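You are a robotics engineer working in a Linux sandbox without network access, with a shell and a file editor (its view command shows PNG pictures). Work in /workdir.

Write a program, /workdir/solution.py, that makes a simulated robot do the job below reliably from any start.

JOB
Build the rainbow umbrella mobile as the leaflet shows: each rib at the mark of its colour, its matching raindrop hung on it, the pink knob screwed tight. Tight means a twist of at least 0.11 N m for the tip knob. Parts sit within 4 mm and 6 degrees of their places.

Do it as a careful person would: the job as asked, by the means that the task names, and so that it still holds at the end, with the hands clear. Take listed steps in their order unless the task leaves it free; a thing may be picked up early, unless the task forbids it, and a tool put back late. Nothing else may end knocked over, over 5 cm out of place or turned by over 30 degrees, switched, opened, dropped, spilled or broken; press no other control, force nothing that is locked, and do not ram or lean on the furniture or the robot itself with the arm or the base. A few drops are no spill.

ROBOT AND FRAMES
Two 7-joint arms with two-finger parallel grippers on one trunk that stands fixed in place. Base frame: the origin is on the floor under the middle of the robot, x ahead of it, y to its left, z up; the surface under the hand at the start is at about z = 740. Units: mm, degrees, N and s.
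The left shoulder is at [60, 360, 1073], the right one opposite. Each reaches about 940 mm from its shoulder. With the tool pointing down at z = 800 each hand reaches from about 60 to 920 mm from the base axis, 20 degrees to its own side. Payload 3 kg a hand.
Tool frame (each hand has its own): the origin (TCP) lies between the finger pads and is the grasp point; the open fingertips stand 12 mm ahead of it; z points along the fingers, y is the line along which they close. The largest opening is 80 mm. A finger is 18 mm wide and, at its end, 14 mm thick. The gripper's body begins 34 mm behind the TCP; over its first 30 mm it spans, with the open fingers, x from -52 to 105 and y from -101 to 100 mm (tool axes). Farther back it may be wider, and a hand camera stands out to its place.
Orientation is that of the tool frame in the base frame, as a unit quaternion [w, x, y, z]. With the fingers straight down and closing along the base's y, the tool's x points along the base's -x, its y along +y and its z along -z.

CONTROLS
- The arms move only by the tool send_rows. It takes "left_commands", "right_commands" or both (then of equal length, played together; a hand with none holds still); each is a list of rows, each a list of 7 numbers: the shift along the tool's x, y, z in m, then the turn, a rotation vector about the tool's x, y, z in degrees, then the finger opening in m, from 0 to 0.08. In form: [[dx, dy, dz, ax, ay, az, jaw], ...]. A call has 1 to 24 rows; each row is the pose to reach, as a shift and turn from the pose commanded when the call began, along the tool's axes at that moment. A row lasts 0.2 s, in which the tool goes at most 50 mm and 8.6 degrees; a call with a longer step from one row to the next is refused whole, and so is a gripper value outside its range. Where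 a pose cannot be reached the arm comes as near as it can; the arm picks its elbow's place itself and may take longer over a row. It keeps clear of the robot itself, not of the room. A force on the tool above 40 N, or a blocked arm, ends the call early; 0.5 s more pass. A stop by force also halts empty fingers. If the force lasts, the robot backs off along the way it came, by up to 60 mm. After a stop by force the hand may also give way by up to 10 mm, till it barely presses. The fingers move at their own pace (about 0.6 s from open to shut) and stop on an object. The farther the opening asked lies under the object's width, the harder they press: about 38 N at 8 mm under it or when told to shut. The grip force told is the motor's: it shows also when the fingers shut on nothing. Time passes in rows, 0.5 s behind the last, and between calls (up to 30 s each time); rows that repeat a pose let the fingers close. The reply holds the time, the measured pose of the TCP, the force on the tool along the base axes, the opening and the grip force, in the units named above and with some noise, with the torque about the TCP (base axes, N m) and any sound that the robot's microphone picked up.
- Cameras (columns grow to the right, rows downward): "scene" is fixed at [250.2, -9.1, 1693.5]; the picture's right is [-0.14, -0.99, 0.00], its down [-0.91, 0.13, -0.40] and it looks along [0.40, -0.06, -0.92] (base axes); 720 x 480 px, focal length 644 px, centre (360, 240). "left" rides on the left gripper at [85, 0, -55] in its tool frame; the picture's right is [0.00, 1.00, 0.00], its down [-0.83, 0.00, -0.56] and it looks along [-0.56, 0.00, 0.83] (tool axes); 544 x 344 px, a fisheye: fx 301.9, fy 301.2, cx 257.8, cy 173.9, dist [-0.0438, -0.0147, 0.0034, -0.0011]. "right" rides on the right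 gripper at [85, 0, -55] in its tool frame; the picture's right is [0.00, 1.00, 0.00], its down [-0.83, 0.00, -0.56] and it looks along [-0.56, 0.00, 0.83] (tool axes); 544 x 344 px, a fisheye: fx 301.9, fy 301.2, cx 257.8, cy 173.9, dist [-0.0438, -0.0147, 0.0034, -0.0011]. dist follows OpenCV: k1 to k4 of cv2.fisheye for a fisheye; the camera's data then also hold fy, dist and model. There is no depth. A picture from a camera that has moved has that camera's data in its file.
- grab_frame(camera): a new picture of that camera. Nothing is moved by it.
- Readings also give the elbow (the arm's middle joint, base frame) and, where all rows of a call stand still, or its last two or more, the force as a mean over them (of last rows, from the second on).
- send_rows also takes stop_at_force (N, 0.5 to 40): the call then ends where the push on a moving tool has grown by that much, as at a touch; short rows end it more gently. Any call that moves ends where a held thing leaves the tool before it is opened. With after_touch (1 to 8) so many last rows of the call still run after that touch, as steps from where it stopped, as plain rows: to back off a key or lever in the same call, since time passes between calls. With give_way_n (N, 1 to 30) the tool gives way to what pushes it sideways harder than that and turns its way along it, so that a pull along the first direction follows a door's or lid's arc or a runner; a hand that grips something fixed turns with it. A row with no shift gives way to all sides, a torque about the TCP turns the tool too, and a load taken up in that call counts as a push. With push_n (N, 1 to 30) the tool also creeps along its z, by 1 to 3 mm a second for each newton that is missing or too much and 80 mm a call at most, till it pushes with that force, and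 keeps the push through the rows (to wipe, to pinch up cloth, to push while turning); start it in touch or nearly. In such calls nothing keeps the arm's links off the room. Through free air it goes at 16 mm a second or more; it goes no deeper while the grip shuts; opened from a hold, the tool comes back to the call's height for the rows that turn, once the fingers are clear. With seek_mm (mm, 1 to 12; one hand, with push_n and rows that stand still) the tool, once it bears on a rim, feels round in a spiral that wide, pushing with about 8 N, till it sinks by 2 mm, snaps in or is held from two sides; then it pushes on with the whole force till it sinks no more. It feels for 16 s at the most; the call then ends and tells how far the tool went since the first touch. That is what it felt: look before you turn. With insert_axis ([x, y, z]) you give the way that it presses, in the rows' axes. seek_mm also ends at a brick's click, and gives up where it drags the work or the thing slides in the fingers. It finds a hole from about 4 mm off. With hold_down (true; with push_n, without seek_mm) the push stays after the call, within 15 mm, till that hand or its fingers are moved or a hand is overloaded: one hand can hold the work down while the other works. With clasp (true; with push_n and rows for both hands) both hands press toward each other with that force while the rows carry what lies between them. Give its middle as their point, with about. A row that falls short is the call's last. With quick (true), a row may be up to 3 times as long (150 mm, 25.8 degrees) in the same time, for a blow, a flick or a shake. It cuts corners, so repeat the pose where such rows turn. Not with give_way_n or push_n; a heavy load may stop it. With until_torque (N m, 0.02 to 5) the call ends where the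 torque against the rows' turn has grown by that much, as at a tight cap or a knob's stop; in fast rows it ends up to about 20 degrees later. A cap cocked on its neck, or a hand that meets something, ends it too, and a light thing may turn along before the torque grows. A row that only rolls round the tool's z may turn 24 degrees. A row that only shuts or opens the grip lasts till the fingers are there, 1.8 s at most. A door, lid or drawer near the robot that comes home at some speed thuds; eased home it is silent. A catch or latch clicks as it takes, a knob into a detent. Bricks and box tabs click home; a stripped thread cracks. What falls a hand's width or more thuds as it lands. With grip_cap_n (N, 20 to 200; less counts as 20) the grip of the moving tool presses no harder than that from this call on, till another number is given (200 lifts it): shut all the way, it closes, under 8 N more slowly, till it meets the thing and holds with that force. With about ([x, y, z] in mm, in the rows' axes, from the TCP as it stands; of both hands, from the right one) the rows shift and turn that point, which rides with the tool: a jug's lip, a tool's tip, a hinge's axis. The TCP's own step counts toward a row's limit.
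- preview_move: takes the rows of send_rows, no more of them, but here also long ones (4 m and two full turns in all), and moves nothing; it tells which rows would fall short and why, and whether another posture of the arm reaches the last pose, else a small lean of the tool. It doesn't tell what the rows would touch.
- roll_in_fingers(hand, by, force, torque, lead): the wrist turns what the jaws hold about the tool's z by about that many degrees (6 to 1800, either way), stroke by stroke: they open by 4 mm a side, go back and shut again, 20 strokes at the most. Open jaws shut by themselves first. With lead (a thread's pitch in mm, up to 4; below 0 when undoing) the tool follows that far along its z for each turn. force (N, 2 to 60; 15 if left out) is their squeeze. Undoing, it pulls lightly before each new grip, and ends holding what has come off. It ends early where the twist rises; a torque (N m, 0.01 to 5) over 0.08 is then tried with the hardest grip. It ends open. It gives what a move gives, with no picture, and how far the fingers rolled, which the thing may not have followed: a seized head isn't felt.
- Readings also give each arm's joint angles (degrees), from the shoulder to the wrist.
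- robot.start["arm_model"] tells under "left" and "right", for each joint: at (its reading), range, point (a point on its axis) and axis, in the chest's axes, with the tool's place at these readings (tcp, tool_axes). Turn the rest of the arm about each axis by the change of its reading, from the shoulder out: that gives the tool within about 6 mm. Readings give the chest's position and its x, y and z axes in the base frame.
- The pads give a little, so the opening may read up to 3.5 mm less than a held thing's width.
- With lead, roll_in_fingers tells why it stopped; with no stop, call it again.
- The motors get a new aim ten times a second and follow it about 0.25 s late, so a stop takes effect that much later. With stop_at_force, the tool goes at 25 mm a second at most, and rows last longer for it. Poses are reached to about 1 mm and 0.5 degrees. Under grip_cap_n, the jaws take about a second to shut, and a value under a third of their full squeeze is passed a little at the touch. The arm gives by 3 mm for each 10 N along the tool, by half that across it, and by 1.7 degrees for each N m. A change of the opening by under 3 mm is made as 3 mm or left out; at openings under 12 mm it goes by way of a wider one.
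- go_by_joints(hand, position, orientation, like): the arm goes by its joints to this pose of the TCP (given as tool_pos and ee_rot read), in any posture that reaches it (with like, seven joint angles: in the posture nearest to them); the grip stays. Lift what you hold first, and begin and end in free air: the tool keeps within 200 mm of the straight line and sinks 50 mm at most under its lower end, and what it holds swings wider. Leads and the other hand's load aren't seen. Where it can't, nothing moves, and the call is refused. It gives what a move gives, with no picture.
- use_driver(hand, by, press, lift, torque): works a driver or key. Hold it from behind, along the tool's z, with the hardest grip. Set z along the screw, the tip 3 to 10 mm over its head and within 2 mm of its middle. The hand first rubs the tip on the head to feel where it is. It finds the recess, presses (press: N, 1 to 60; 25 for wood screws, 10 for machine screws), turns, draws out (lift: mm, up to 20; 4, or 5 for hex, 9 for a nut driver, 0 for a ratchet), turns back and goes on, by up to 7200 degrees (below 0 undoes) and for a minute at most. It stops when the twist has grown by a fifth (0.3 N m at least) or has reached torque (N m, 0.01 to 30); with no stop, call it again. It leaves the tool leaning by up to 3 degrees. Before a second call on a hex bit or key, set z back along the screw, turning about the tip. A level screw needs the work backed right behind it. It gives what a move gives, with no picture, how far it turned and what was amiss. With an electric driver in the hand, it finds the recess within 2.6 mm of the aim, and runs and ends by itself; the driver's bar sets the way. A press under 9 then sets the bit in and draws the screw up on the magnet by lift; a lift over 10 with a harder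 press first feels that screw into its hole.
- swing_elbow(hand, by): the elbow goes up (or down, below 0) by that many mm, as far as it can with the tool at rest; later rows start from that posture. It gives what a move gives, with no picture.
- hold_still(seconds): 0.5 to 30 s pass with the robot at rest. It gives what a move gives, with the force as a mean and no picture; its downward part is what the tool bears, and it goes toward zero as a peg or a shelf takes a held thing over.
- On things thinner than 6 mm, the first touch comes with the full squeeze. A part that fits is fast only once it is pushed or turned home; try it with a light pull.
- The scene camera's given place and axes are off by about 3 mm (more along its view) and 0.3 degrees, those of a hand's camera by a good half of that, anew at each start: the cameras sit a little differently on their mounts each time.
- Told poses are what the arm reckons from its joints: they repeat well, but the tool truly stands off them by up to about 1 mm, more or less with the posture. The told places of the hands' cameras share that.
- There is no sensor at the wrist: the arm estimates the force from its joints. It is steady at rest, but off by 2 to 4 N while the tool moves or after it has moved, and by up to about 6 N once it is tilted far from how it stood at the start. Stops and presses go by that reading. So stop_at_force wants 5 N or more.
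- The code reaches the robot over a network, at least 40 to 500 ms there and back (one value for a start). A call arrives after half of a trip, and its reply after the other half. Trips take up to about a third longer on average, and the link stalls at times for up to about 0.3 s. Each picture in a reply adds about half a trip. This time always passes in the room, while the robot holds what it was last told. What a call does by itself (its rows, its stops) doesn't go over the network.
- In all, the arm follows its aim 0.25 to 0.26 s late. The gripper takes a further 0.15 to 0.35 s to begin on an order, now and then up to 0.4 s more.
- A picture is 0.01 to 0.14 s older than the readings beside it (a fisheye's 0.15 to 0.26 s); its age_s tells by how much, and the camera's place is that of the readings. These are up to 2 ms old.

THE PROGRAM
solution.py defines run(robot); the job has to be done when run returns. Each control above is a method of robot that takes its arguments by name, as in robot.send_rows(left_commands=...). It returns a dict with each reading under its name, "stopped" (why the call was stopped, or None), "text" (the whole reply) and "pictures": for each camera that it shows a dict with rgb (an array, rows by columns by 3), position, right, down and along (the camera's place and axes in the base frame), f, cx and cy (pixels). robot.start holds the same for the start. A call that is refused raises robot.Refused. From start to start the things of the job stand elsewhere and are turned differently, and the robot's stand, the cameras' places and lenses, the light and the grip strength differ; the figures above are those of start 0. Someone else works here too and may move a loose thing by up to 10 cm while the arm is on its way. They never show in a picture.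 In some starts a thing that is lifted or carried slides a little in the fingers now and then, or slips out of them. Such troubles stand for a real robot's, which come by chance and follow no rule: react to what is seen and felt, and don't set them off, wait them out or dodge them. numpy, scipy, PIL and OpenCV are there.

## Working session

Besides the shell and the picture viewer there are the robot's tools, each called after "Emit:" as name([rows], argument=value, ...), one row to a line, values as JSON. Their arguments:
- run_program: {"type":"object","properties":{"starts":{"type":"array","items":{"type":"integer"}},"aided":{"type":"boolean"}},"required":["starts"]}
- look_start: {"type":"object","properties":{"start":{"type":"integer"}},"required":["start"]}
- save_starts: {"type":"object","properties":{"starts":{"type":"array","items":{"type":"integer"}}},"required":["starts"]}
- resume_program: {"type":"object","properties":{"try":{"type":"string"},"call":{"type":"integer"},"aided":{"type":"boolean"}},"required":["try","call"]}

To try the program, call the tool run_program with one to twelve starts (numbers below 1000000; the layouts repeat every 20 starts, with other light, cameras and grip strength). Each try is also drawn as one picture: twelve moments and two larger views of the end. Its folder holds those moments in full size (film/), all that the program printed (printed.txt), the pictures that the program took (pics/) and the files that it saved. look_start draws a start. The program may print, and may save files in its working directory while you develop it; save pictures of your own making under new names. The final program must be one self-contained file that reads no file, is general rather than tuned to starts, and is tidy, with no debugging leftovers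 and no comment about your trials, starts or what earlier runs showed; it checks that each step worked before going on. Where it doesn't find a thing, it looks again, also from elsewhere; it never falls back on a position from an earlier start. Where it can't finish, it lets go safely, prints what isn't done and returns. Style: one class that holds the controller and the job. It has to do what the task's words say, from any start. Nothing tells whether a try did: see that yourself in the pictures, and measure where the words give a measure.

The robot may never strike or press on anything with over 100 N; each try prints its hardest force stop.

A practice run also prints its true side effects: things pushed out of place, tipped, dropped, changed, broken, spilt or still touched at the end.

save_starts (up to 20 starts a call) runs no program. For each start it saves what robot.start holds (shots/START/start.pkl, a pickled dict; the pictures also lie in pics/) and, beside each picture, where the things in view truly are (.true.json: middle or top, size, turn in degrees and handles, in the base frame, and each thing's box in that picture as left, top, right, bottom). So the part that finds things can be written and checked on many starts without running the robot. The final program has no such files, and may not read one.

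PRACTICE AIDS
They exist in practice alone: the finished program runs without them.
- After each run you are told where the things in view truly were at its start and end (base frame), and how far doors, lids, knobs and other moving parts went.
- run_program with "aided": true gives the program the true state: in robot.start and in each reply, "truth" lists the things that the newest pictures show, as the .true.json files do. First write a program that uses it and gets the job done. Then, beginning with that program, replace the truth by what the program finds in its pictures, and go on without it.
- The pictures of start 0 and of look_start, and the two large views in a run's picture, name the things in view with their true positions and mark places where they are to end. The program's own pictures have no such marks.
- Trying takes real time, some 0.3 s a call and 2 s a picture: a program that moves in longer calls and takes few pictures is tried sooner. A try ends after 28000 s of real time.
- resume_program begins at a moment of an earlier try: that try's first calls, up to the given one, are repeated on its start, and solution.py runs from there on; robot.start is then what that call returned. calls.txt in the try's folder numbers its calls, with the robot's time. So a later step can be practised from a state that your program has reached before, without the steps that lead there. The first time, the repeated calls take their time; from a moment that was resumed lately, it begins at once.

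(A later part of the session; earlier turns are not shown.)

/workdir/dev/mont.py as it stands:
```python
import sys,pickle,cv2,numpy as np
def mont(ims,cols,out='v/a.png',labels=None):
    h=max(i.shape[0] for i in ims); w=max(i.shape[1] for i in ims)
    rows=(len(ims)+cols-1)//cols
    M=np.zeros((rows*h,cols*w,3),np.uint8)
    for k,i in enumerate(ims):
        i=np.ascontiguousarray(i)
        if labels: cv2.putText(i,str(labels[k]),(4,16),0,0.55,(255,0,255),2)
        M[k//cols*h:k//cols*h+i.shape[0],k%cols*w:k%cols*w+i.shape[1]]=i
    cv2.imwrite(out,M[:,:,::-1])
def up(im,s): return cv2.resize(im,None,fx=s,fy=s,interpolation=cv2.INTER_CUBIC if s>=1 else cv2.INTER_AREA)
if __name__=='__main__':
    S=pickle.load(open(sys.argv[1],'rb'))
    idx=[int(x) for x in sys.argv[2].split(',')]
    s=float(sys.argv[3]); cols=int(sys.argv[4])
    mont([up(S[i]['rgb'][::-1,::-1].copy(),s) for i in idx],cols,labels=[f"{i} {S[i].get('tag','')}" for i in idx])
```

View /workdir/v/a.png

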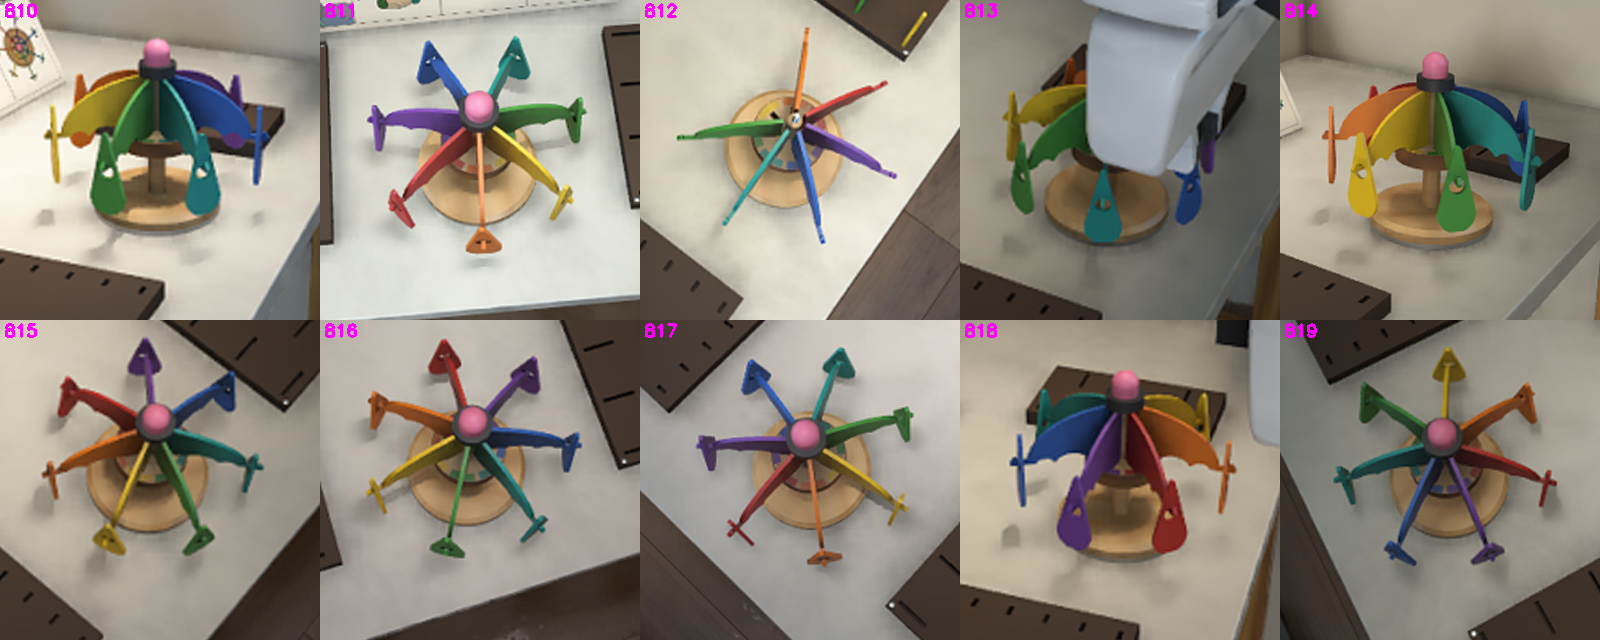

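```bash
cd /workdir && wc -l solution.py && sed -n 1,420p solution.py
```

```text
1810 solution.py
"""Builds the rainbow umbrella mobile: ribs, crown ring, knob, raindrops.

Everything is found with the two hand cameras. Outline models of the parts are fitted to the
edges in the pictures, first coarsely from above and then from close by before each grip and
each placing. Poses are 4 x 4 matrices; units are mm, degrees, N and s.
"""
from collections import Counter, namedtuple
from itertools import product

import cv2
import numpy as np
from numpy.linalg import inv, norm
from scipy.optimize import linear_sum_assignment
from scipy.spatial import KDTree
from scipy.spatial.transform import Rotation


# ------------------------------------------------------------------ poses

def shift(x=0.0, y=0.0, z=0.0):
    pose = np.eye(4)
    pose[:3, 3] = x, y, z
    return pose


def turn(x=0.0, y=0.0, z=0.0):
    """The pose turned by the rotation vector x, y, z."""
    pose = np.eye(4)
    pose[:3, :3] = Rotation.from_rotvec([x, y, z], degrees=True).as_matrix()
    return pose


def twist(step):
    return shift(*step[:3]) @ turn(*step[3:])


def untwist(pose):
    return np.r_[pose[:3, 3], Rotation.from_matrix(pose[:3, :3]).as_rotvec(degrees=True)]


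def carry(pose, points):
    return np.asarray(points, float) @ pose[:3, :3].T + pose[:3, 3]


def spot(pose):
    return pose[:3, 3]


def bearing(vector):
    return np.degrees(np.arctan2(vector[1], vector[0]))


def wrap(angle, middle=0.0):
    return (angle - middle + 180.0) % 360.0 - 180.0 + middle


def lean(pose):
    """The angle between a pose's z and the vertical."""
    return np.degrees(np.arccos(np.clip(abs(pose[2, 2]), 0.0, 1.0)))


def unit(vectors):
    return vectors / np.maximum(norm(vectors, axis=-1, keepdims=True), 1e-9)


def least_turn(a, b):
    """The rotation vector that takes one direction to another."""
    axis = np.cross(a, b)
    return unit(axis) * np.degrees(np.arctan2(norm(axis), np.dot(a, b)))


def turned(pose, rotation, about):
    """The pose turned by a rotation vector about a point."""
    return shift(*about) @ turn(*rotation) @ shift(*-about) @ pose


def arc(x, z, radius, first, last, count):
    angles = np.radians(np.linspace(first, last, count))
    return [(x + radius * np.cos(a), z + radius * np.sin(a)) for a in angles]


DOWN = turn(y=180.0)        # fingers down, hand camera toward the robot


# ------------------------------------------------------------------ shapes
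# A shape has edge samples (point, tangent, the normals of the two faces that meet there and
# the outward direction), solids that hide what lies behind them, and points on its skin.

def shape(edges=(), solids=(), skin=()):
    return {"edges": np.array(edges, float).reshape(-1, 5, 3), "solids": list(solids),
            "skin": np.array(skin, float).reshape(-1, 3)}


def box(low, high):
    """A solid: its pose, its corners and no outline."""
    return np.eye(4), np.minimum(low, high), np.maximum(low, high), None


def prism(loops, half, pose=np.eye(4)):
    """A solid with an outline in x and z (four cells a mm) that reaches `half` along y."""
    low, high = np.min(loops[0], 0), np.max(loops[0], 0)
    cells = np.zeros(np.ceil((high - low)[::-1] * 4 + 1).astype(int), np.uint8)
    cv2.fillPoly(cells, [np.int32(np.round((np.array(p) - low) * 4)) for p in loops], 1)
    return pose, np.array([low[0], -half, low[1]]), np.array([high[0], half, high[1]]), cells


def cylinder(radius, bottom, top):
    return prism([arc(0, 0, radius, 0, 360, 33)], (top - bottom) / 2,
                 shift(z=(top + bottom) / 2) @ turn(x=90))


def along(a, b, step):
    """Points on a line, each in the middle of a piece about `step` long."""
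    a, b = np.array(a, float), np.array(b, float)
    count = max(1, round(norm(b - a) / step))
    return [a + (b - a) * (k + 0.5) / count for k in range(count)]


def marking(a, b, outward, facing, step=1.5):
    """Edge samples of a line that shows wherever it isn't hidden."""
    tangent, facing = unit(np.subtract(b, a)), np.array(facing, float)
    return [(p, tangent, facing, -facing, outward) for p in along(a, b, step)]


def plate(loops, half=2.0):
    """A flat part: an outline (counterclockwise) with holes (clockwise) in x and z."""
    edges, y = [], np.array([0.0, 1.0, 0.0])
    for loop in loops:
        corners = np.array([(x, 0.0, z) for x, z in loop])
        tangents = unit(np.roll(corners, -1, 0) - corners)
        walls = np.cross(y, tangents)
        for k, (a, b) in enumerate(zip(corners, np.roll(corners, -1, 0))):
            for p in along(a, b, 2.0):
                edges += [(p + side * half * y, tangents[k], walls[k], side * y, walls[k] + side * y)
                          for side in (-1, 1)]
            if walls[k] @ tangents[k - 1] > 0.05:
                edges += [(a + part * half * y, y, walls[k - 1], walls[k], walls[k - 1] + walls[k])
                          for part in (-0.45, -0.15, 0.15, 0.45)]
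    skin = np.array([edge[0] for edge in edges])[::3]
    return shape(edges, [prism(loops, half)], skin)


def lathe(profile, solids, facets=48):
    """A round part: a profile (radius, height), counterclockwise, turned about z."""
    edges, corners = [], np.array([(r, 0.0, z) for r, z in profile])
    tangents = unit(np.diff(corners, axis=0))
    walls = np.cross([0.0, 1.0, 0.0], tangents)
    before, after = turn(z=-180 / facets), turn(z=180 / facets)
    for k, wall in enumerate(walls):
        edges += [(p, tangents[k], carry(before, wall), carry(after, wall), wall)
                  for p in along(corners[k], corners[k + 1], 1.5)]
        if k:
            edges.append((corners[k], (0, 1, 0), walls[k - 1], wall, walls[k - 1] + wall))
    edges = np.concatenate([carry(turn(z=360 * k / facets), edges) for k in range(facets)])
    return shape(edges, solids, edges[::7, 0])


def hole_shape(radius, height, facing):
    """A hole along z, which shows as a darker spot."""
    rim = marking((radius, -0.5, height), (radius, 0.5, height), (1, 0, 0), (0, 0, facing))
    return shape([carry(turn(z=angle), rim) for angle in range(0, 360, 20)])


def ring_shape():
    """The crown ring, from the middle of its bottom."""
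    ring = lathe([(0, 0), (RING_RADIUS, 0), (RING_RADIUS, RING_HEIGHT), (0, RING_HEIGHT)],
                 [cylinder(RING_RADIUS - 0.2, 0, RING_HEIGHT - 0.1)])
    return {**ring, "edges": np.concatenate([ring["edges"], RING_HOLE["edges"]])}


def knob_shape():
    """The knob, from the middle of its bottom."""
    knob = lathe([(0, 0), (12.9, 0), (12.9, 12.9), (12, 16.4), (9.1, 20.3), (4.8, 23), (0, 24)],
                 [cylinder(12.7, 0.1, 13), cylinder(8, 13, 20)])
    hole = hole_shape(3.0, 0.0, -1)["edges"]
    return {**knob, "edges": np.concatenate([knob["edges"], hole]),
            "tones": np.repeat([PINK, DARK], [len(knob["edges"]), len(hole)])}


def hub_shape():
    """The stand, from the middle of its hub's top; x points at the red mark."""
    up, edges, tones = (0, 0, 1), [], []
    inner, outer, half = SLOT_RADIUS - 6.6, SLOT_RADIUS + 6.6, 2.75
    slot = marking((inner, -1.5, 0), (inner, 1.5, 0), (-1, 0, 0), up, 1.0)
    mark = []
    for side in (-1, 1):
        slot += marking((inner + 1, side * half, 0), (outer - 1, side * half, 0), (0, side, 0), up)
        mark += list(carry(turn(z=side * 21.75), marking((30, 0, 0), (36, 0, 0), (0, side, 0), up)))
    for angle in (-19, -16, -13, -10, 10, 13, 16, 19):
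        mark += list(carry(turn(z=angle), marking((28.7, -1, 0), (28.7, 1, 0), (-1, 0, 0), up, 2)))
    for k in range(7):
        edges += list(carry(turn(z=k * SECTOR), slot + mark))
        tones += [DARK] * len(slot) + [k] * len(mark)
    drums = [(65, -88, -80), (65, -80, -74), (38, -16, -0.5), (7, 0, POST_TOP), (2.5, POST_TOP, STUD_TOP)]
    skin = [(x, y, top) for radius, _, top in drums for x, y in arc(0, 0, radius, 0, 352.5, 48)]
    return {**shape(edges, [cylinder(*drum) for drum in drums[2:]], skin), "tones": np.array(tones)}


def pads_shape(opening):
    """The black finger pads in the tool frame."""
    edges, front = [], (1, 0, 0)
    for side in (-1, 1):
        def y(depth):
            return side * (opening / 2 + depth)
        edges += marking((8.8, y(9.4), -3), (8.8, y(9.4), 9), (0, side, 0), front, 0.8)
        edges += marking((8.8, y(2), 10.45), (8.8, y(8), 10.45), (0, 0, 1), front, 0.8)
        edges += marking((-7, y(8.3), -4.3), (7, y(8.3), -4.3), (0, side, 0), (0, 0, -1), 1.2)
        edges += marking((-8.8, y(2), -4.3), (-8.8, y(7), -4.3), (-1, 0, 0), (0, 0, -1), 0.8)
    return shape(edges)


def hand_shape(opening):
    """The gripper with its camera, as boxes in the tool frame."""
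    solids = [box((-27, -102, -130), (27, 102, -34)), box((-53, -22, -130), (0, 22, -42)),
              box((-56, -56, -260), (56, 56, -105))]
    for side in (-1, 1):
        gap = side * opening / 2
        solids += [box((-9.5, gap, -5), (9.5, gap + side * 14.5, 12.5)),
                   box((-10, gap + side * 7, -12), (10, gap + side * 20, -3)),
                   box((-11.5, gap + side * 10, -36), (11.5, gap + side * 26, -12))]
    return shape(solids=solids + [box((30, -19, -110), (106, 19, -38))])


def rack_shape(length, width):
    x, y = np.meshgrid(np.linspace(-length / 2, length / 2, 25), np.linspace(-width / 2, width / 2, 13))
    return shape(solids=[box((-length / 2, -width / 2, -RACK_HEIGHT), (length / 2, width / 2, 0))],
                 skin=np.stack([x, y, 0 * x], -1))


COLOURS = ("red", "orange", "yellow", "green", "teal", "blue", "purple")   # round the hub
HUES = np.array([1.0, 25.0, 48.0, 117.0, 178.0, 222.0, 268.0, 338.0])      # these and pink
PINK, DARK = 7, 8

TABLE = 740.0
RACK_HEIGHT = 17.0
HUB_TOP = TABLE + 88.0
POST_TOP, RING_SEAT, KNOB_SEAT, STUD_TOP = 57.0, 58.0, 70.0, 79.0      # over the hub
SLOT_RADIUS = 21.0
SECTOR = 360.0 / 7
TAB_DEPTH = 14.0
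RING_RADIUS, RING_HEIGHT = 18.5, 12.0
KNOB_MIDDLE = shift(z=10.5)

# A rib: from the middle of its tab's root, x toward the hook. A raindrop: from its hole.
RIB_OUTLINE = [(-12, 0), (-6, 0), (-6, -12.6), (-4.6, -TAB_DEPTH), (4.6, -TAB_DEPTH), (6, -12.6), (6, 0),
               (15.4, 0), (18.5, 3.7), (23.2, 6.7), (30, 8.1), (37.3, 7.2), (43, 4.3), (46.4, 0), (49.3, 0),
               (52, 3.4), (57.4, 5.1), (63, 3.9), (66.8, 0), (91.9, 0), (93, 3), (89, 8.4), (86.4, 8.5),
               (85.4, 5), (75.8, 5), (73.4, 13), (70.2, 19.7), (65.2, 26.6), (60.1, 32), (49.9, 39.9),
               (39.6, 45.6), (29.4, 49.9), (19.2, 53), (9, 55.4), (-1.3, 57.1), (-12, 58)]
DROP_OUTLINE = arc(0, -27, 18, 166, 374, 19) + arc(0, 35.5, 2.7, 14, 166, 4)
RING_HOLE = hole_shape(3.25, RING_HEIGHT, 1)
SHAPES = {
    "rib": plate([RIB_OUTLINE]),
    "raindrop": plate([DROP_OUTLINE, arc(0, 0, 7.3, 360, 20, 18)]),
    "ring": ring_shape(),
    "knob": knob_shape(),
    "stand": hub_shape(),
    "rib rack": rack_shape(234, 124),
    "raindrop rack": rack_shape(213, 114),
}
# Where the parts stand in their racks, from the middle of the rack's top.
RACK_PLACES = {
    "rib": [shift(35 * k, -42.5, 0) @ turn(z=90) for k in range(-3, 4)],
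    "raindrop": [shift(32 * k, 32 if k % 2 else -32, 30) @ turn(z=-90) for k in range(-3, 4)],
}


# ------------------------------------------------------------------ pictures
# A view is a white-balanced picture with its lens and the poses of its camera and its hand.
# A thing is a dict with a shape, a pose and a tone (a colour's index, PINK or DARK).

CAMERA = shift(85.0, 0.0, -54.65) @ turn(y=-34.25) @ turn(z=90.0)      # in the tool frame


def thing(form, pose, tone=None):
    return {"shape": form, "pose": pose, "tone": tone}


def project(view, points):
    """Pixel places of points in a fisheye picture."""
    x, y, z = np.moveaxis(carry(inv(view["pose"]), points), -1, 0)
    radius = np.maximum(np.hypot(x, y), 1e-9)
    angle = np.minimum(np.arctan2(radius, z), 1.3)
    scale = angle * np.polyval([*view["dist"][::-1], 1.0], angle ** 2) / radius
    return np.stack([x * scale, y * scale], -1) * view["focal"] + view["centre"]


def in_picture(view, pixels, border=4):
    size = np.array(view["rgb"].shape[1::-1])
    return ((pixels > border) & (pixels < size - 1 - border)).all(-1) \
        & (norm(pixels - view["centre"], axis=-1) < 292)


def sample(image, pixels, how=cv2.INTER_LINEAR):
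    return cv2.remap(image, pixels.astype(np.float32), None, how, borderMode=cv2.BORDER_REPLICATE)


def hidden(points, eye, things):
    """Which points lie behind the solids of these things, seen from `eye`."""
    behind = np.zeros(len(points), bool)
    for item in things:
        for pose, low, high, cells in item["shape"]["solids"]:
            back = inv(item["pose"] @ pose)
            start, end = carry(back, points), carry(back, eye)
            if np.all((end > low) & (end < high)):
                continue
            ray = end - start + 1e-9
            a, b = (low - start) / ray, (high - start) / ray
            enter = np.maximum(np.minimum(a, b).max(1), 0.0)
            leave = np.minimum(np.maximum(a, b).min(1), 1.0)
            hit = np.flatnonzero((enter < leave) & ~behind)
            if cells is not None and len(hit):
                parts = np.linspace(enter[hit], leave[hit], 14, axis=1)[..., None]
                inside = start[hit, None] + parts * ray[hit, None]
                index = np.round((inside - low) * 4).astype(int)
                hit = hit[cells[index[..., 2], index[..., 0]].any(1)]
            behind[hit] = True
    return behind


def hue_and_saturation(rgb):
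    hsv = cv2.cvtColor(np.clip(rgb, 1.0, None).astype(np.float32), cv2.COLOR_RGB2HSV)
    return hsv[..., 0], hsv[..., 1]


def likeness(rgb, tone):
    """From 0 to 1: how well colours match the hue of a tone."""
    hue, saturation = hue_and_saturation(rgb)
    width = np.array([16.0, 11.0, 13.0, 35.0, 25.0, 22.0, 28.0, 22.0])[tone]
    return np.exp(-(wrap(hue - HUES[tone]) / width) ** 2) * np.clip((saturation - 0.12) / 0.25, 0, 1)


def white_balance(rgb):
    """The colour of the bright, nearly grey and unclipped part of a picture."""
    pixels = cv2.GaussianBlur(rgb.astype(np.float32), (0, 0), 1.0).reshape(-1, 3)
    pixels = pixels[(pixels.max(1) < 250) & (pixels.min(1) > 0.65 * pixels.max(1))]
    pixels = pixels[pixels.min(1) >= np.percentile(pixels.min(1), 60)]
    return np.median(pixels / pixels.mean(1, keepdims=True), 0)


# ------------------------------------------------------------------ fitting outlines

def match_edges(view, item, reach, others):
    """Looks for a thing's outline within `reach` pixels of where its pose puts it.

    Gives the outline's visible points, the pixels by which each moves across the edge for a mm,
    the distance to the edge found and that edge's weight (0 where there is none).
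    """
    form, pose, eye = item["shape"], item["pose"], spot(view["pose"])
    edges = form["edges"] @ pose[:3, :3].T
    edges[:, 0] += spot(pose)
    sight = eye - edges[:, 0]
    keep = (edges[:, 2] * sight).sum(1) * (edges[:, 3] * sight).sum(1) < 0
    keep &= in_picture(view, project(view, edges[:, 0]))
    keep[keep] = ~hidden(edges[keep, 0] + 0.35 * unit(edges[keep, 4]), eye, [item, *others])
    points, tones = edges[keep, 0], np.broadcast_to(form.get("tones", item["tone"]), len(keep))[keep]
    if not len(points):
        return points, points, np.zeros(0), np.zeros(0)
    pixels = project(view, points)
    slope = np.stack([project(view, points + 0.1 * axis) - pixels for axis in np.eye(3)], 2) * 10
    ahead = unit(np.einsum("nij,nj->ni", slope, edges[keep, 1]))
    across = ahead[:, ::-1] * [1, -1]
    across *= np.sign(np.einsum("ni,nij,nj->n", across, slope, edges[keep, 4]))[:, None]

    steps = np.arange(-reach - 2.0, reach + 2.01, 0.5)
    line = pixels[:, None] + steps[:, None] * across[:, None]
    profile = np.mean([sample(view["rgb"], line + k * ahead[:, None], cv2.INTER_CUBIC)
                       for k in (-0.8, 0.0, 0.8)], 0)
    strength = norm(profile[:, 4:-1] - profile[:, 1:-4], axis=2)
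    strength = (strength[:, 1:] + strength[:, :-1]) / 2
    inner, outer = profile[:, :-6], profile[:, 6:]
    dark, tint = (tones == DARK)[:, None], np.minimum(tones, PINK)[:, None]
    darker = (outer.sum(2) - inner.sum(2)) / np.maximum(outer.sum(2), 30.0)
    fitting = np.where(dark, np.clip(2.5 * darker, 0, 1),
                       np.clip(likeness(inner, tint) - 0.8 * likeness(outer, tint), 0, 1))[:, 1:-1]
    before, here, after = strength[:, :-2], strength[:, 1:-1], strength[:, 2:]
    steps = steps[4:-4]
    score = np.sqrt(here) * fitting * ((here >= before) & (here > after) & (here > 7) & (fitting > 0.15))
    best = (score * (1 - 0.5 * (steps / reach) ** 2)).argmax(1)
    at = np.arange(len(best)), best
    bend = np.minimum(before[at] - 2 * here[at] + after[at], -1e-6)
    offset = steps[best] + np.clip(0.25 * (before[at] - after[at]) / bend, -0.25, 0.25)
    return points, np.einsum("ni,nij->nj", across, slope), offset, np.minimum(score[at] / 3.5, 1.0)


def fit(views, items, slack, others=(), reaches=(6, 4, 2.5, 2), frame=None):
    """Moves things as one body till their outlines lie on the edges in the views.

    `slack` tells how far off the six coordinates of `frame` (else of the first thing) may be.
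    Gives the motion in the base frame, the share of the outline found and the points found.
    """
    frame = items[0]["pose"] if frame is None else frame
    stiffness = np.diag(1.0 / np.square(slack))
    step, motion, share, found = np.zeros(6), np.eye(4), 0.0, 0
    for reach in reaches:
        moved = [{**item, "pose": motion @ item["pose"]} for item in items]
        matches = [match_edges(view, item, reach,
                               [*view["hands"], *others, *(m for m in moved if m is not item)])
                   for view in views for item in moved]
        points, slopes, offsets, weights = (np.concatenate(part) for part in zip(*matches))
        if np.count_nonzero(weights) < 8:
            return motion, 0.0, 0
        now = motion @ frame
        rows = np.hstack([slopes @ now[:3, :3],
                          np.radians(np.cross(points - spot(now), slopes) @ now[:3, :3])])
        change = np.zeros(6)
        for scale in np.geomspace(reach, max(0.5, reach / 4), 8):
            weight = weights / (1 + ((offsets - rows @ change) / scale) ** 2) ** 2
            change = np.linalg.solve(rows.T @ (rows * weight[:, None]) + stiffness,
                                     rows.T @ (weight * offsets) - stiffness @ step)
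        step = untwist(twist(step) @ twist(change))
        motion = frame @ twist(step) @ inv(frame)
        found = np.count_nonzero((weights > 0) & (abs(offsets - rows @ change) < 1.0))
        share = found / len(points)
    return motion, share, found


def far_end_shift(view, item):
    """The shift that puts the far end of a held flat part where the hand's camera sees it, if it does."""
    points, slopes, offsets, weights = match_edges(view, item, 9, [])
```

```bash
cd /workdir && sed -n 420,900p solution.py
```

```text
    points, slopes, offsets, weights = match_edges(view, item, 9, [])
    across = abs(unit(slopes) @ view["tool"][:3, 1]) < 0.5
    rows = project(view, points)[:, 1]
    end = across & (rows < rows[across].min(initial=1000.0) + 1.5) & (weights > 0.2)
    if np.count_nonzero(end) < 3:
        return None
    return np.median(slopes[end] * (offsets[end] / norm(slopes[end], axis=1) ** 2)[:, None], 0)


# ------------------------------------------------------------------ searching the table

CELL = 2.0
GRID = np.stack(np.meshgrid(np.arange(280, 960, CELL), np.arange(-660, 420, CELL), indexing="ij"), -1)


def plan(view, height):
    """The picture laid out on a level plane, and where it shows that plane."""
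    points = np.dstack([GRID, np.full(GRID.shape[:2], height)])
    pixels, sparse = project(view, points), points[2::4, 2::4]
    behind = hidden(sparse.reshape(-1, 3), spot(view["pose"]), view["hands"]).reshape(sparse.shape[:2])
    behind = cv2.resize(cv2.dilate(behind.astype(np.uint8), np.ones((3, 3))), GRID.shape[1::-1])
    return sample(view["rgb"], pixels), in_picture(view, pixels) & (behind == 0)


def paleness(views, height):
    """Near 0 where some view shows bare table, well below it on dark or coloured things."""
    layers = []
    for view in views:
        rgb, seen = plan(view, height)
        level = np.log(np.maximum(rgb.min(2), 12.0))
        layers.append(np.where(seen, level - np.percentile(level[seen], 75), np.nan))
    return np.array(layers)


def stencil(mask):
    return (mask / mask.sum()).astype(np.float32)


def offsets_within(radius):
    return np.mgrid[-radius:radius + 1:CELL, -radius:radius + 1:CELL]


def smooth(image, kernel):
    return cv2.filter2D(image.astype(np.float32), -1, kernel.astype(np.float32))


def peaks(score, count, area=True, apart=30):
    """The cells with the highest scores, some way apart."""
    score, cells = np.where(area, score, -np.inf), []
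    for _ in range(count):
        cells.append(np.unravel_index(score.argmax(), score.shape))
        score[norm(GRID - GRID[cells[-1]], axis=2) < apart] = -np.inf
    return cells


def rack_guesses(views, form):
    """Dark oblongs of a rack's size with pale table on all four sides."""
    pale = np.nan_to_num(np.fmax.reduce(paleness(views, TABLE + RACK_HEIGHT)), nan=-0.6)
    half, (x, y), scores = form["solids"][0][2], offsets_within(150), []
    yaws = np.arange(-18, 19, 3)
    for yaw in np.radians(yaws):
        u, v = x * np.cos(yaw) + y * np.sin(yaw), y * np.cos(yaw) - x * np.sin(yaw)
        sides = []
        for a, b, length, width in ((u, v, half[0], half[1]), (v, u, half[1], half[0])):
            for sign in (-1, 1):
                band = (abs(b) < width) & (abs(sign * a - length) < 12)
                sides.append(smooth(pale, stencil(band & (sign * a > length))
                                    - stencil(band & (sign * a < length))))
        scores.append(np.mean(sides, 0) + np.min(sides, 0))
    return [shift(*GRID[cell], TABLE + RACK_HEIGHT) @ turn(z=yaws[np.argmax(scores, 0)[cell]])
            for cell in peaks(np.max(scores, 0), 3)]


def tone_maps(views, height):
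    """For each tone, how well the views agree that there is something of it at this height."""
    total, count = 0.0, 0
    for view in views:
        rgb, seen = plan(view, height)
        total, count = total + seen * likeness(rgb, np.arange(8)[:, None, None]), count + seen
    return (total / np.maximum(count, min(2, len(views)))).astype(np.float32)


def pattern_guesses(probes, height, area):
    """Level poses that bring each probe (a map, x, y) onto a high value of its map."""
    best, yaws = np.full(GRID.shape[:2], -np.inf), np.zeros(GRID.shape[:2])
    for yaw in range(0, 360, 5):
        score = sum(np.roll(layer, -np.int32(np.round(carry(turn(z=yaw), (x, y, 0))[:2] / CELL)), (0, 1))
                    for layer, x, y in probes)
        yaws[score > best] = yaw
        best = np.maximum(best, score)
    return [shift(*GRID[cell], height) @ turn(z=yaws[cell]) for cell in peaks(best, 4, area, 12)]


def stand_guesses(views, area, ribs):
    """Poses at which the hub's marks and the mounted ribs show their colours."""
    probes = []
    for height, radii in ((0, (100, 108)), (20, (50, 84)), (44, (20, 54))):
        maps = [cv2.GaussianBlur(layer, (0, 0), 1.0) for layer in tone_maps(views, HUB_TOP + height)]
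        places = [(k, radius, 0) for k in ribs for radius in radii]
        places += [(k, 33, side) for k in range(7) for side in (-14, 14) if height == 0]
        probes += [(maps[k], *carry(turn(z=k * SECTOR + side), (radius, 0, 0))[:2])
                   for k, radius, side in places]
    return pattern_guesses(probes, HUB_TOP, area)


def ring_guesses(views, area):
    """Dark grey discs with pale table all round."""
    x, y = offsets_within(34)
    radius, angle = np.hypot(x, y), np.degrees(np.arctan2(y, x))
    pale = np.nan_to_num(np.fmax.reduce(paleness(views, TABLE + RING_HEIGHT / 2)), nan=-0.6)
    round_it = [smooth(pale, stencil((abs(radius - 27) < 5) & (abs(wrap(angle - a)) < 30)))
                for a in range(0, 360, 60)]
    score = np.sort(round_it, 0)[1] - smooth(pale, stencil(abs(radius - 11) < 5))
    return [shift(*GRID[cell], TABLE) for cell in peaks(score, 8, area)]


def knob_guesses(views, area):
    """Pink blobs."""
    radius = np.hypot(*offsets_within(30))
    score = smooth(tone_maps(views, TABLE + 12)[PINK], stencil(radius < 11) - stencil(abs(radius - 25) < 4))
    return [shift(*GRID[cell], TABLE) for cell in peaks(score, 4, area)]


def toppled_guesses(guesses):
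    """The knob at the same places, lying on its side or its head."""
    return [guess @ shift(z=13.0) @ turn(z=angle) @ turn(y=tilt) @ inv(KNOB_MIDDLE)
            for guess in guesses for angle in range(0, 360, 60) for tilt in (100, 150)]


def face_tones(views, item, others):
    """How well the visible face of a flat part matches each of the seven colours."""
    outline = item["shape"]["skin"] * [1, 0, 1]
    middle = outline.mean(0) + [0, 0, 12]
    points, votes = carry(item["pose"], middle + 0.75 * (outline - middle)), []
    for view in views:
        pixels = project(view, points)
        seen = in_picture(view, pixels) & ~hidden(points, spot(view["pose"]), [*view["hands"], *others])
        if seen.any():
            votes.append(likeness(sample(view["rgb"], pixels[None, seen]), np.arange(7)[:, None]))
    return np.hstack(votes).mean(1) if votes else np.zeros(7)


def tumbled_guesses(views, item, twins, area):
    """Poses, turned any way, in which a flat part covers the patches of its colour that aren't its twins'."""
    patches = []
    for view in views:
        strong = np.clip((hue_and_saturation(view["rgb"])[1] - 0.3) / 0.2, 0, 1)
        patch = 1.6 * np.minimum(1.5 * strong * likeness(view["rgb"], item["tone"]), 1.0) - 0.6
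        for twin in twins:
            pixels = project(view, carry(twin["pose"], twin["shape"]["skin"]))
            hull = cv2.convexHull(np.int32(pixels))
            cv2.polylines(cv2.fillConvexPoly(patch, hull, 0.0), [hull], True, 0.0, 7)
        patches.append({**view, "rgb": patch.astype(np.float32)})
    _, low, _, cells = item["shape"]["solids"][0]
    z, x = np.nonzero(cells[10::20, 10::20])
    face = np.stack([low[0] + 2.5 + 5 * x, 0 * x, low[2] + 2.5 + 5 * z], 1)
    face = face[::len(face) // 120 + 1]
    middle = face.mean(0)

    def cover(turns, places, blur):
        points = np.einsum("nij,kj->nki", turns.as_matrix(), face - middle) + places[:, None]
        score = -0.05 * len(views) * np.maximum(TABLE - points[..., 2].min(1), 0.0)
        for view in patches:
            pixels = project(view, points)
            values = sample(cv2.GaussianBlur(view["rgb"], (0, 0), blur), pixels) * in_picture(view, pixels)
            score += values.mean(1) * (0.1 + abs((turns.apply([0, 1, 0]) * unit(spot(view["pose"]) - places)).sum(1)))
        return score

    heights = TABLE + np.array([2.0, 20.0, 45.0, 80.0])
    blobs = [sum(cv2.GaussianBlur(np.maximum(values, 0) * seen, (0, 0), 5.0)
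                 for values, seen in (plan(view, height) for view in patches)) for height in heights]
    chance, guesses = np.random.default_rng(0), []
    for cell in peaks(np.max(blobs, 0), 2, area, 50):
        start = np.r_[GRID[cell], heights[np.argmax(blobs, 0)[cell]]]
        turns = Rotation.from_quat(chance.normal(size=(2400, 4)))
        places = start + chance.normal(size=(2400, 3)) * 9.0
        for size, groups in zip(np.geomspace(12.0, 1.0, 10), (60, 60, 40, 30, 20, 15, 10, 8, 6, 4)):
            score = cover(turns, places, 0.5 + size / 4)
            kept = []
            for k in np.argsort(-score)[:600]:
                if len(kept) < groups and (not kept or (turns[kept] * turns[k].inv()).magnitude().min() > 0.4):
                    kept.append(k)
            parents = np.repeat(kept, 900 // len(kept))
            noise = chance.normal(size=(len(parents), 6)) * size * (np.diff(parents, prepend=-1) == 0)[:, None]
            winners = turns[kept], places[kept]
            turns = Rotation.from_rotvec(noise[:, :3], degrees=True) * turns[parents]
            places = places[parents] + 0.5 * noise[:, 3:]
        guesses += [shift(*place) @ turn(*rotation.as_rotvec(degrees=True)) @ shift(*-middle)
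                    for rotation, place in zip(*winners)]
    return guesses


# ------------------------------------------------------------------ the job

HANDS = ("left", "right")
OTHER = {"left": "right", "right": "left"}
SIDE = {"left": 1.0, "right": -1.0}
SHOULDER = {"left": np.array([60.0, 360.0]), "right": np.array([60.0, -360.0])}
SHOULDER_HEIGHT = 1073.0
REACH = 722.0               # from a shoulder to its wrist
CLEAR_HEIGHT = 945.0        # above all that stands on the table
TABLE_FRONT = 200.0         # before the racks' middle
ELBOW_ROOM = 178.0          # round the stand's axis, for a hand beside the ribs
TIGHT = 0.11
PITCH = 1.2                 # of the stud's thread
FLAT = ("rib", "raindrop")
RIBS = [colour + " rib" for colour in COLOURS]
RAINDROPS = [colour + " raindrop" for colour in COLOURS]
FITTER = {"rib": "left", "raindrop": "right"}
MIDDLE = {"rib": (22.0, 0.0, 28.0), "raindrop": (0.0, 0.0, -25.0)}
WRIST_MIDDLE = -45.0        # of the last joint
NOTCH = shift(80.6, 0.0, -2.2)      # a hanging raindrop's hole, in its rib's frame
DROP_LEAN = 15.0            # outward, so that the inner finger clears the rib
LET_GO = (-4.8, -0.2, 23.0)         # out, up and lean from which a raindrop swings square in its notch
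WAY_OFF = (19.6, 34.2, 8.0)         # the same for the parted fingers, clear of that swing
CAMERA_DOWN, CAMERA_UP = -22.0, 42.0        # how far a hand can lean just over the table
HEAD_DOWN = 55.0            # from the vertical, where the knob leans on its head
SAG = 1.5                   # of a rib in its slot
ASKEW = 4.8                 # a raindrop that hangs further from square is hung anew
GENTLY = {"speed": 25.0, "stop_at_force": 8.0, "again": True}
TRIES = 8


# A grip: the tool in a part's frame, the width between the fingers, what can be done so and how
# much wider the fingers come. The part can be fitted as it is held, or passed to the other hand,
# or only laid out elsewhere.
Grip = namedtuple("Grip", "tool width use spare", defaults=[14.0])
FIT, PASS, LAY, USELESS = range(4)
SHUT = Grip(np.eye(4), 0.0, USELESS, 0.0)
TIPS = shift(z=10.5)        # where the fingers hold a flat part by its edges


class Trouble(Exception):
    """A step did not work; `missing` names a thing that has to be looked for."""

    def __init__(self, text, missing=None):
        super().__init__(text)
        self.missing = missing


class Blocked(Trouble):
    """A thing can't be taken as it lies."""


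def kind_of(name):
    return name.split()[-1]


def rib_of(raindrop):
    return raindrop.replace("raindrop", "rib")


def slot_pose(stand, colour):
    return stand @ turn(z=colour * SECTOR) @ shift(x=SLOT_RADIUS)


def upright(pose, height):
    return shift(*spot(pose)[:2], height) @ turn(z=bearing(pose[:3, 0]))


def levelled(pose, about):
    """The pose of a flat part, turned level about a point."""
    return turned(pose, least_turn(pose[:3, 1], (0, 0, np.sign(pose[2, 1]))), about)


def resting(item, pose):
    """The pose of a flat part made level where it nearly is, and lifted out of the table."""
    if abs(pose[2, 1]) > np.cos(np.radians(8.0)):
        pose = levelled(pose, carry(pose, item["shape"]["skin"].mean(0)))
    return shift(z=max(TABLE - carry(pose, item["shape"]["skin"])[:, 2].min(), 0.0)) @ pose


def settled(knob):
    """The knob's pose with its y level, and upright where it nearly is."""
    tilt = np.degrees(np.arccos(min(knob[2, 2], 1.0)))
    middle = shift(*spot(knob @ KNOB_MIDDLE)) @ turn(z=bearing(knob[:3, 2]))
    return middle @ turn(y=tilt * (tilt > 35.0)) @ inv(KNOB_MIDDLE)


def by_edge(grip):
    """Whether a tool, given in a flat part's frame, stands square to that part."""
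    return abs(grip[1, 2]) > 0.7


def face_grip(x, z, angle, camera=0, use=FIT):
    return Grip(shift(x, 0, z) @ turn(y=angle) @ turn(z=camera) @ turn(x=180), 4.0, use)


def edge_grips(x, z, width, angles, use):
    return [Grip(shift(x, 0, z) @ turn(y=angle) @ turn(z=side) @ turn(y=90) @ inv(TIPS), width, use)
            for angle in angles for side in (-90, 90)]


def round_grips(height, width):
    return [Grip(shift(z=height) @ turn(z=angle) @ turn(x=180), width, FIT) for angle in range(0, 360, 15)]


GRIPS = {
    "rib": [Grip(shift(17, 0, 49 + 0.6 * abs(angle)) @ turn(x=180 + angle), 4.0, FIT) for angle in (0, -5, 5)],
    "raindrop": [face_grip(0, 35, 0, camera) for camera in (0, 180)],
    "ring": round_grips(14.5, 36.0),
    "knob": round_grips(16.0, 25.0),
}
# For parts that have fallen.
SPARE_GRIPS = {
    "rib": [face_grip(x, z, angle) for x, z in ((17, 49), (38, 43)) for angle in (-12, 12)]
    + [face_grip(x, z, angle, 180, PASS) for x, z, angle in ((-10, 12, -98), (-10, 8, -124), (-2, -9, -150))]
    + [face_grip(x, z, angle, camera, LAY) for camera in (0, 180)
       for x, z, angle in ((-6, 52, -30), (55, 33, 40), (86, 3, 100), (50, 5, 170), (0, -8, 200))]
    + edge_grips(0, -13, 12.0, (0, -10, 10), PASS) + edge_grips(0, -13, 12.0, (170, 180, 190), LAY)
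    + edge_grips(18, 27.5, 55.0, (78, 90, 102, 258, 270, 282), LAY)
    + edge_grips(88, 4, 8.5, (70, 90, 110, 250, 270, 290), LAY),
    "raindrop": [face_grip(0, 33, angle, camera) for angle in (-12, 12) for camera in (0, 180)]
    + [face_grip(*arc(0, -27, 16, 90 - angle, 0, 1)[0], angle, 180 * (angle < 0), PASS)
       for angle in (-150, -124, -98, 98, 124, 150)]
    + [face_grip(0, z, angle, camera, LAY) for camera in (0, 180) for z, angle in ((30, -60), (30, 60), (-43, 180))]
    + edge_grips(0, -27, 36.0, (0, -12, 12, -24, 24), PASS) + edge_grips(0, -27, 36.0, (160, 180, 200), LAY)
    + edge_grips(0, 10, 19.0, (0, -14, 14, 166, 180, 194), LAY),
}


def plumb(grip, pose):
    """What becomes of a grip on a fallen part at this pose when the hand stays upright."""
    tool = pose @ grip.tool
    tilt = least_turn(tool[:3, 2], (0, 0, -1))
    if norm(tilt) < 6.5:
        return grip
    if by_edge(grip.tool):
        about, skew, spare = spot(tool @ TIPS), norm(tilt), grip.spare
    else:
        about, skew, spare = spot(tool), abs(tilt @ tool[:3, 1]), grip.spare + 30.0 * abs(tool[2, 1])
    use = USELESS if norm(tilt) > 44.0 else LAY if skew > 14.0 else grip.use
    return Grip(inv(pose) @ turned(tool, tilt, about), grip.width, use, spare)


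def head(grip):
    """The angle from a tool's z to the knob's axis, toward the camera."""
    return np.degrees(np.arctan2(grip[2, 0], grip[2, 2]))


def toppled_grips(knob):
    """Grips across a toppled knob; it can be passed on where its head points away from the hand."""
    middle = shift(*spot(knob @ KNOB_MIDDLE)) @ turn(z=bearing(knob[:3, 2]))
    tools = [inv(knob) @ middle @ turn(z=side) @ DOWN @ turn(y=tilt) @ shift(z=-5.0)
             for side in (0, 180) for tilt in np.linspace(CAMERA_DOWN, CAMERA_UP, 7)]
    return [Grip(tool, 25.0, PASS if -60.0 < head(tool) < -20.0 or 20.0 < head(tool) < 37.0 else LAY)
            for tool in tools]


def room(tool, opening, points):
    """The least gap between points and the hand as it comes along its z."""
    points = carry(inv(tool), points)
    gaps = [np.maximum(low - [0, 0, 1000] - points, points - high) for _, low, high, _ in hand_shape(opening)["solids"]]
    return min((norm(np.maximum(gap, 0), axis=1) + np.minimum(gap.max(1), 0)).min() for gap in gaps)


def apart(a, b):
    """The level distance between two poses."""
    return norm(spot(a)[:2] - spot(b)[:2])


class MobileBuilder:
    def __init__(self, robot):
        self.robot = robot
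        self.readings = dict(robot.start)
        self.opening = {hand: 80.0 for hand in HANDS}
        self.mount = {}             # hand: the correction of its camera's place
        self.white = {}
        self.overviews = 0
        self.troubled = False
        self.things = {}
        self.racked = set()         # the flat parts that stand untouched in their racks
        self.lost = set()           # what has to be looked for before it is used
        self.held = {}              # hand: the name of what it holds, and the tool in that thing's frame
        self.grip = {}              # hand: the grip that it last shut with
        self.squeezed = {}          # hand: its width when its hold was last checked
        self.mounted = ["stand"]    # the stand and all that is on it
        self.area = None            # the cells of the table round the racks
        self.site = None            # where the mobile is built
        self.vacated = {}           # hand: where its tool last took a part
        self.tried = Counter()      # the grips tried on parts that have gone astray

    # -------------------------------------------------------------- moving

    def tool(self, hand):
        w, x, y, z = self.readings[hand + "_ee_rot"]
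        pose = shift(*self.readings[hand + "_tool_pos"])
        pose[:3, :3] = Rotation.from_quat([x, y, z, w]).as_matrix()
        return pose

    def width(self, hand):
        return self.readings[hand + "_grip_width"]

    def pose(self, name):
        return self.things[name]["pose"]

    def set_pose(self, name, pose):
        motion = pose @ inv(self.pose(name))
        for key in self.body(name):
            self.things[key]["pose"] = motion @ self.pose(key)

    def call(self, control, **arguments):
        reply = getattr(self.robot, control)(**arguments)
        self.readings.update(reply)
        for hand, (name, grip) in self.held.items():
            self.set_pose(name, self.tool(hand) @ inv(grip))
            if self.width(hand) < self.squeezed[hand] / 2:
                del self.held[hand]
                raise Trouble(f"the {name} has slipped out", name)
        return reply

    def wrist(self, hand, pose):
        """The middle of the wrist's range at this place, as a turn about the vertical."""
        return bearing(spot(pose)[:2] - SHOULDER[hand]) - 50.0 * SIDE[hand]

    def yaw(self, hand, pose):
        return wrap(bearing(pose[:3, 1]) - 90.0, self.wrist(hand, pose))

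    def stretch(self, hand, pose):
        """Below 1 where the arm is long enough for a pose."""
        x, y, z = carry(inv(pose @ shift(z=-210.0)), [*SHOULDER[hand], SHOULDER_HEIGHT])
        return np.hypot(np.hypot(x, y) - 88.0, z) / REACH

    def strain(self, hand, pose):
        """Below 1 where the arm and its wrist reach a pose, and the smaller the more easily."""
        return max(self.stretch(hand, pose), abs(self.yaw(hand, pose) - self.wrist(hand, pose)) / 157.0)

    def send(self, hand, poses, start=None, **options):
        """Plays poses as rows; tells whether they all ran."""
        start = self.tool(hand) if start is None else start
        rows = [[*(step[:3] / 1000), *step[3:], self.opening[hand] / 1000]
                for step in (untwist(inv(start) @ pose) for pose in poses)]
        reply = self.call("send_rows", **{hand + "_commands": np.array(rows).tolist()}, **options)
        miss = untwist(inv(poses[-1]) @ self.tool(hand))
        return not reply["stopped"] and norm(miss[:3]) < 12.0 and norm(miss[3:]) < 4.0

    def leg(self, hand, start, goal, speed):
        """The poses of a straight move that eases in and out."""
        way, tilt = spot(goal) - spot(start), least_turn(start[:3, 2], goal[:3, 2])
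        roll = wrap(untwist(inv(turn(*tilt) @ start) @ goal)[5], self.yaw(hand, start) - self.yaw(hand, goal))
        count = int(max(norm(way) / (0.2 * speed), (abs(roll) + norm(tilt)) / 8.2) + 2.0)
        pace = np.minimum(np.minimum(np.arange(1, count + 1), np.arange(count, 0, -1)) / 2.0, 1.0)
        return [shift(*(part * way)) @ turned(start, part * tilt, spot(start)) @ turn(z=part * roll)
                for part in np.cumsum(pace) / pace.sum()]

    def move(self, hand, *goals, speed=220.0, again=False, **options):
        """Goes through the goals on straight ways; tells whether the hand got there.

        The force is only an estimate, so with `again` a touch counts when it is felt twice.
        """
        poses = [self.tool(hand)]
        for goal in goals:
            poses += self.leg(hand, poses[-1], goal, speed)
        poses.append(poses[-1])
        for chunk in np.array_split(np.arange(1, len(poses)), int(np.ceil((len(poses) - 1) / 21))):
            if not self.send(hand, [poses[k] for k in chunk], poses[chunk[0] - 1], **options):
                return again and self.move(hand, goals[-1], speed=speed, **options)
        return True

    def go(self, hand, *goals, **options):
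        if not self.move(hand, *goals, **options):
            raise Trouble(f"the {hand} hand did not get where it should")

    def slide(self, hand, place, **options):
        """Shifts the held part to a place without turning it; tells whether it got there."""
        way = spot(place) - spot(self.pose(self.held[hand][0]))
        return self.move(hand, shift(*way) @ self.tool(hand), **options)

    def settle(self, hand, pose):
        """Brings the held part to a pose in free air and makes up for what the arm falls short."""
        self.go(hand, self.tool_for(hand, pose), **GENTLY)
        for _ in range(2):
            if norm(spot(pose) - spot(self.pose(self.held[hand][0]))) > 0.6:
                self.slide(hand, pose)

    def rise(self, hand, height):
        self.go(hand, self.tool(hand) @ shift(z=-height), speed=70.0)

    def over(self, hand, pose):
        """The pose lifted till the hand and its load clear all on the table, and drawn into the arm's reach."""
        points = [(0, 0, 15), (0, 102, -34), (0, -102, -34), (106, 0, -38)]
```

```bash
cd /workdir && cat dev/ends.py; ls -d */ | head -30; ls -d tries/065* 2>/dev/null; ls dev
```

```text
import sys,glob,json,numpy as np,cv2
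sys.path.insert(0,'dev')
from mont import *
from PIL import Image
ims=[];lab=[]
for run in sorted(glob.glob('runs/'+sys.argv[1]+'*')):
    f=sorted(glob.glob(run+'/film/11_*'))[0]
    im=np.array(Image.open(f).convert('RGB'))
    c=json.load(open(run+'/pics/000_scene.json'))
    # last close view gives the site: use the last picture's camera place as a rough guide
    L={**{k:(550,-37) for k in (0,1,5,6,8,10,11,13,15,18,19)},3:(560,-37),9:(560,-37),12:(589,-87),**{k:(589,-137) for k in (2,14,16,17)},4:(544,-87),7:(589,-87)}
    x,y=L[int(run.split('start')[1])%20]
    P=np.array([x,y,835.])-c['position']; d=P@np.array(c['along']); s=im.shape[1]/720
    u=(P@np.array(c['right'])/d*c['f']+c['cx'])*s; v=(P@np.array(c['down'])/d*c['f']+c['cy'])*s; r=150/d*c['f']*s
    M=np.array([[160/r,0,160-u*160/r],[0,160/r,160-v*160/r]])
    ims.append(cv2.warpAffine(im,M,(320,320),flags=cv2.INTER_CUBIC)); lab.append(run.split('start')[1])
mont(ims,5,labels=lab)
dev/
pics/
runs/
shots/
src/
start0/
v/
L
LL
S
an.py
ask.py
base.py
cal1.py
cal2.py
cases.py
dev.py
dr.py
ds.py
e1.py
e2.py
e3.py
e4.py
ed.py
el.py
elb.py
ends.py
f1.py
fe.py
fe2.py
fe3.py
fin.py
final_062.py
gb.py
geo.py
he.py
hook.py
j7.py
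j8.py
jn.py
jt.py
k1.py
k2.py
kn.py
kn2.py
kn3.py
kn4.py
lay.py
lf.py
mc.py
mc2.py
mk.sh
mont.py
o1.py
o2.py
off.py
ov.py
plan.py
ref1.py
ref2.py
ref3.py
ref4.py
ref5.py
restate.py
rg.py
rh.py
rp.py
rv.py
slides.py
sol021.py
src_v1
src_v2
src_v3
src_v4
src_v5
t0.py
t1.py
t2.py
t3.py
t4.py
t5.py
th.py
tip.py
tr.py
tu.py
var.py
x1.py
x10.py
x11.py
x12.py
x13.py
x14.py
x15.py
x16.py
x17.py
x2.py
x3.py
x4.py
x5.py
x6.py
x7.py
x8.py
x9.py
xr.py
yw.py
```

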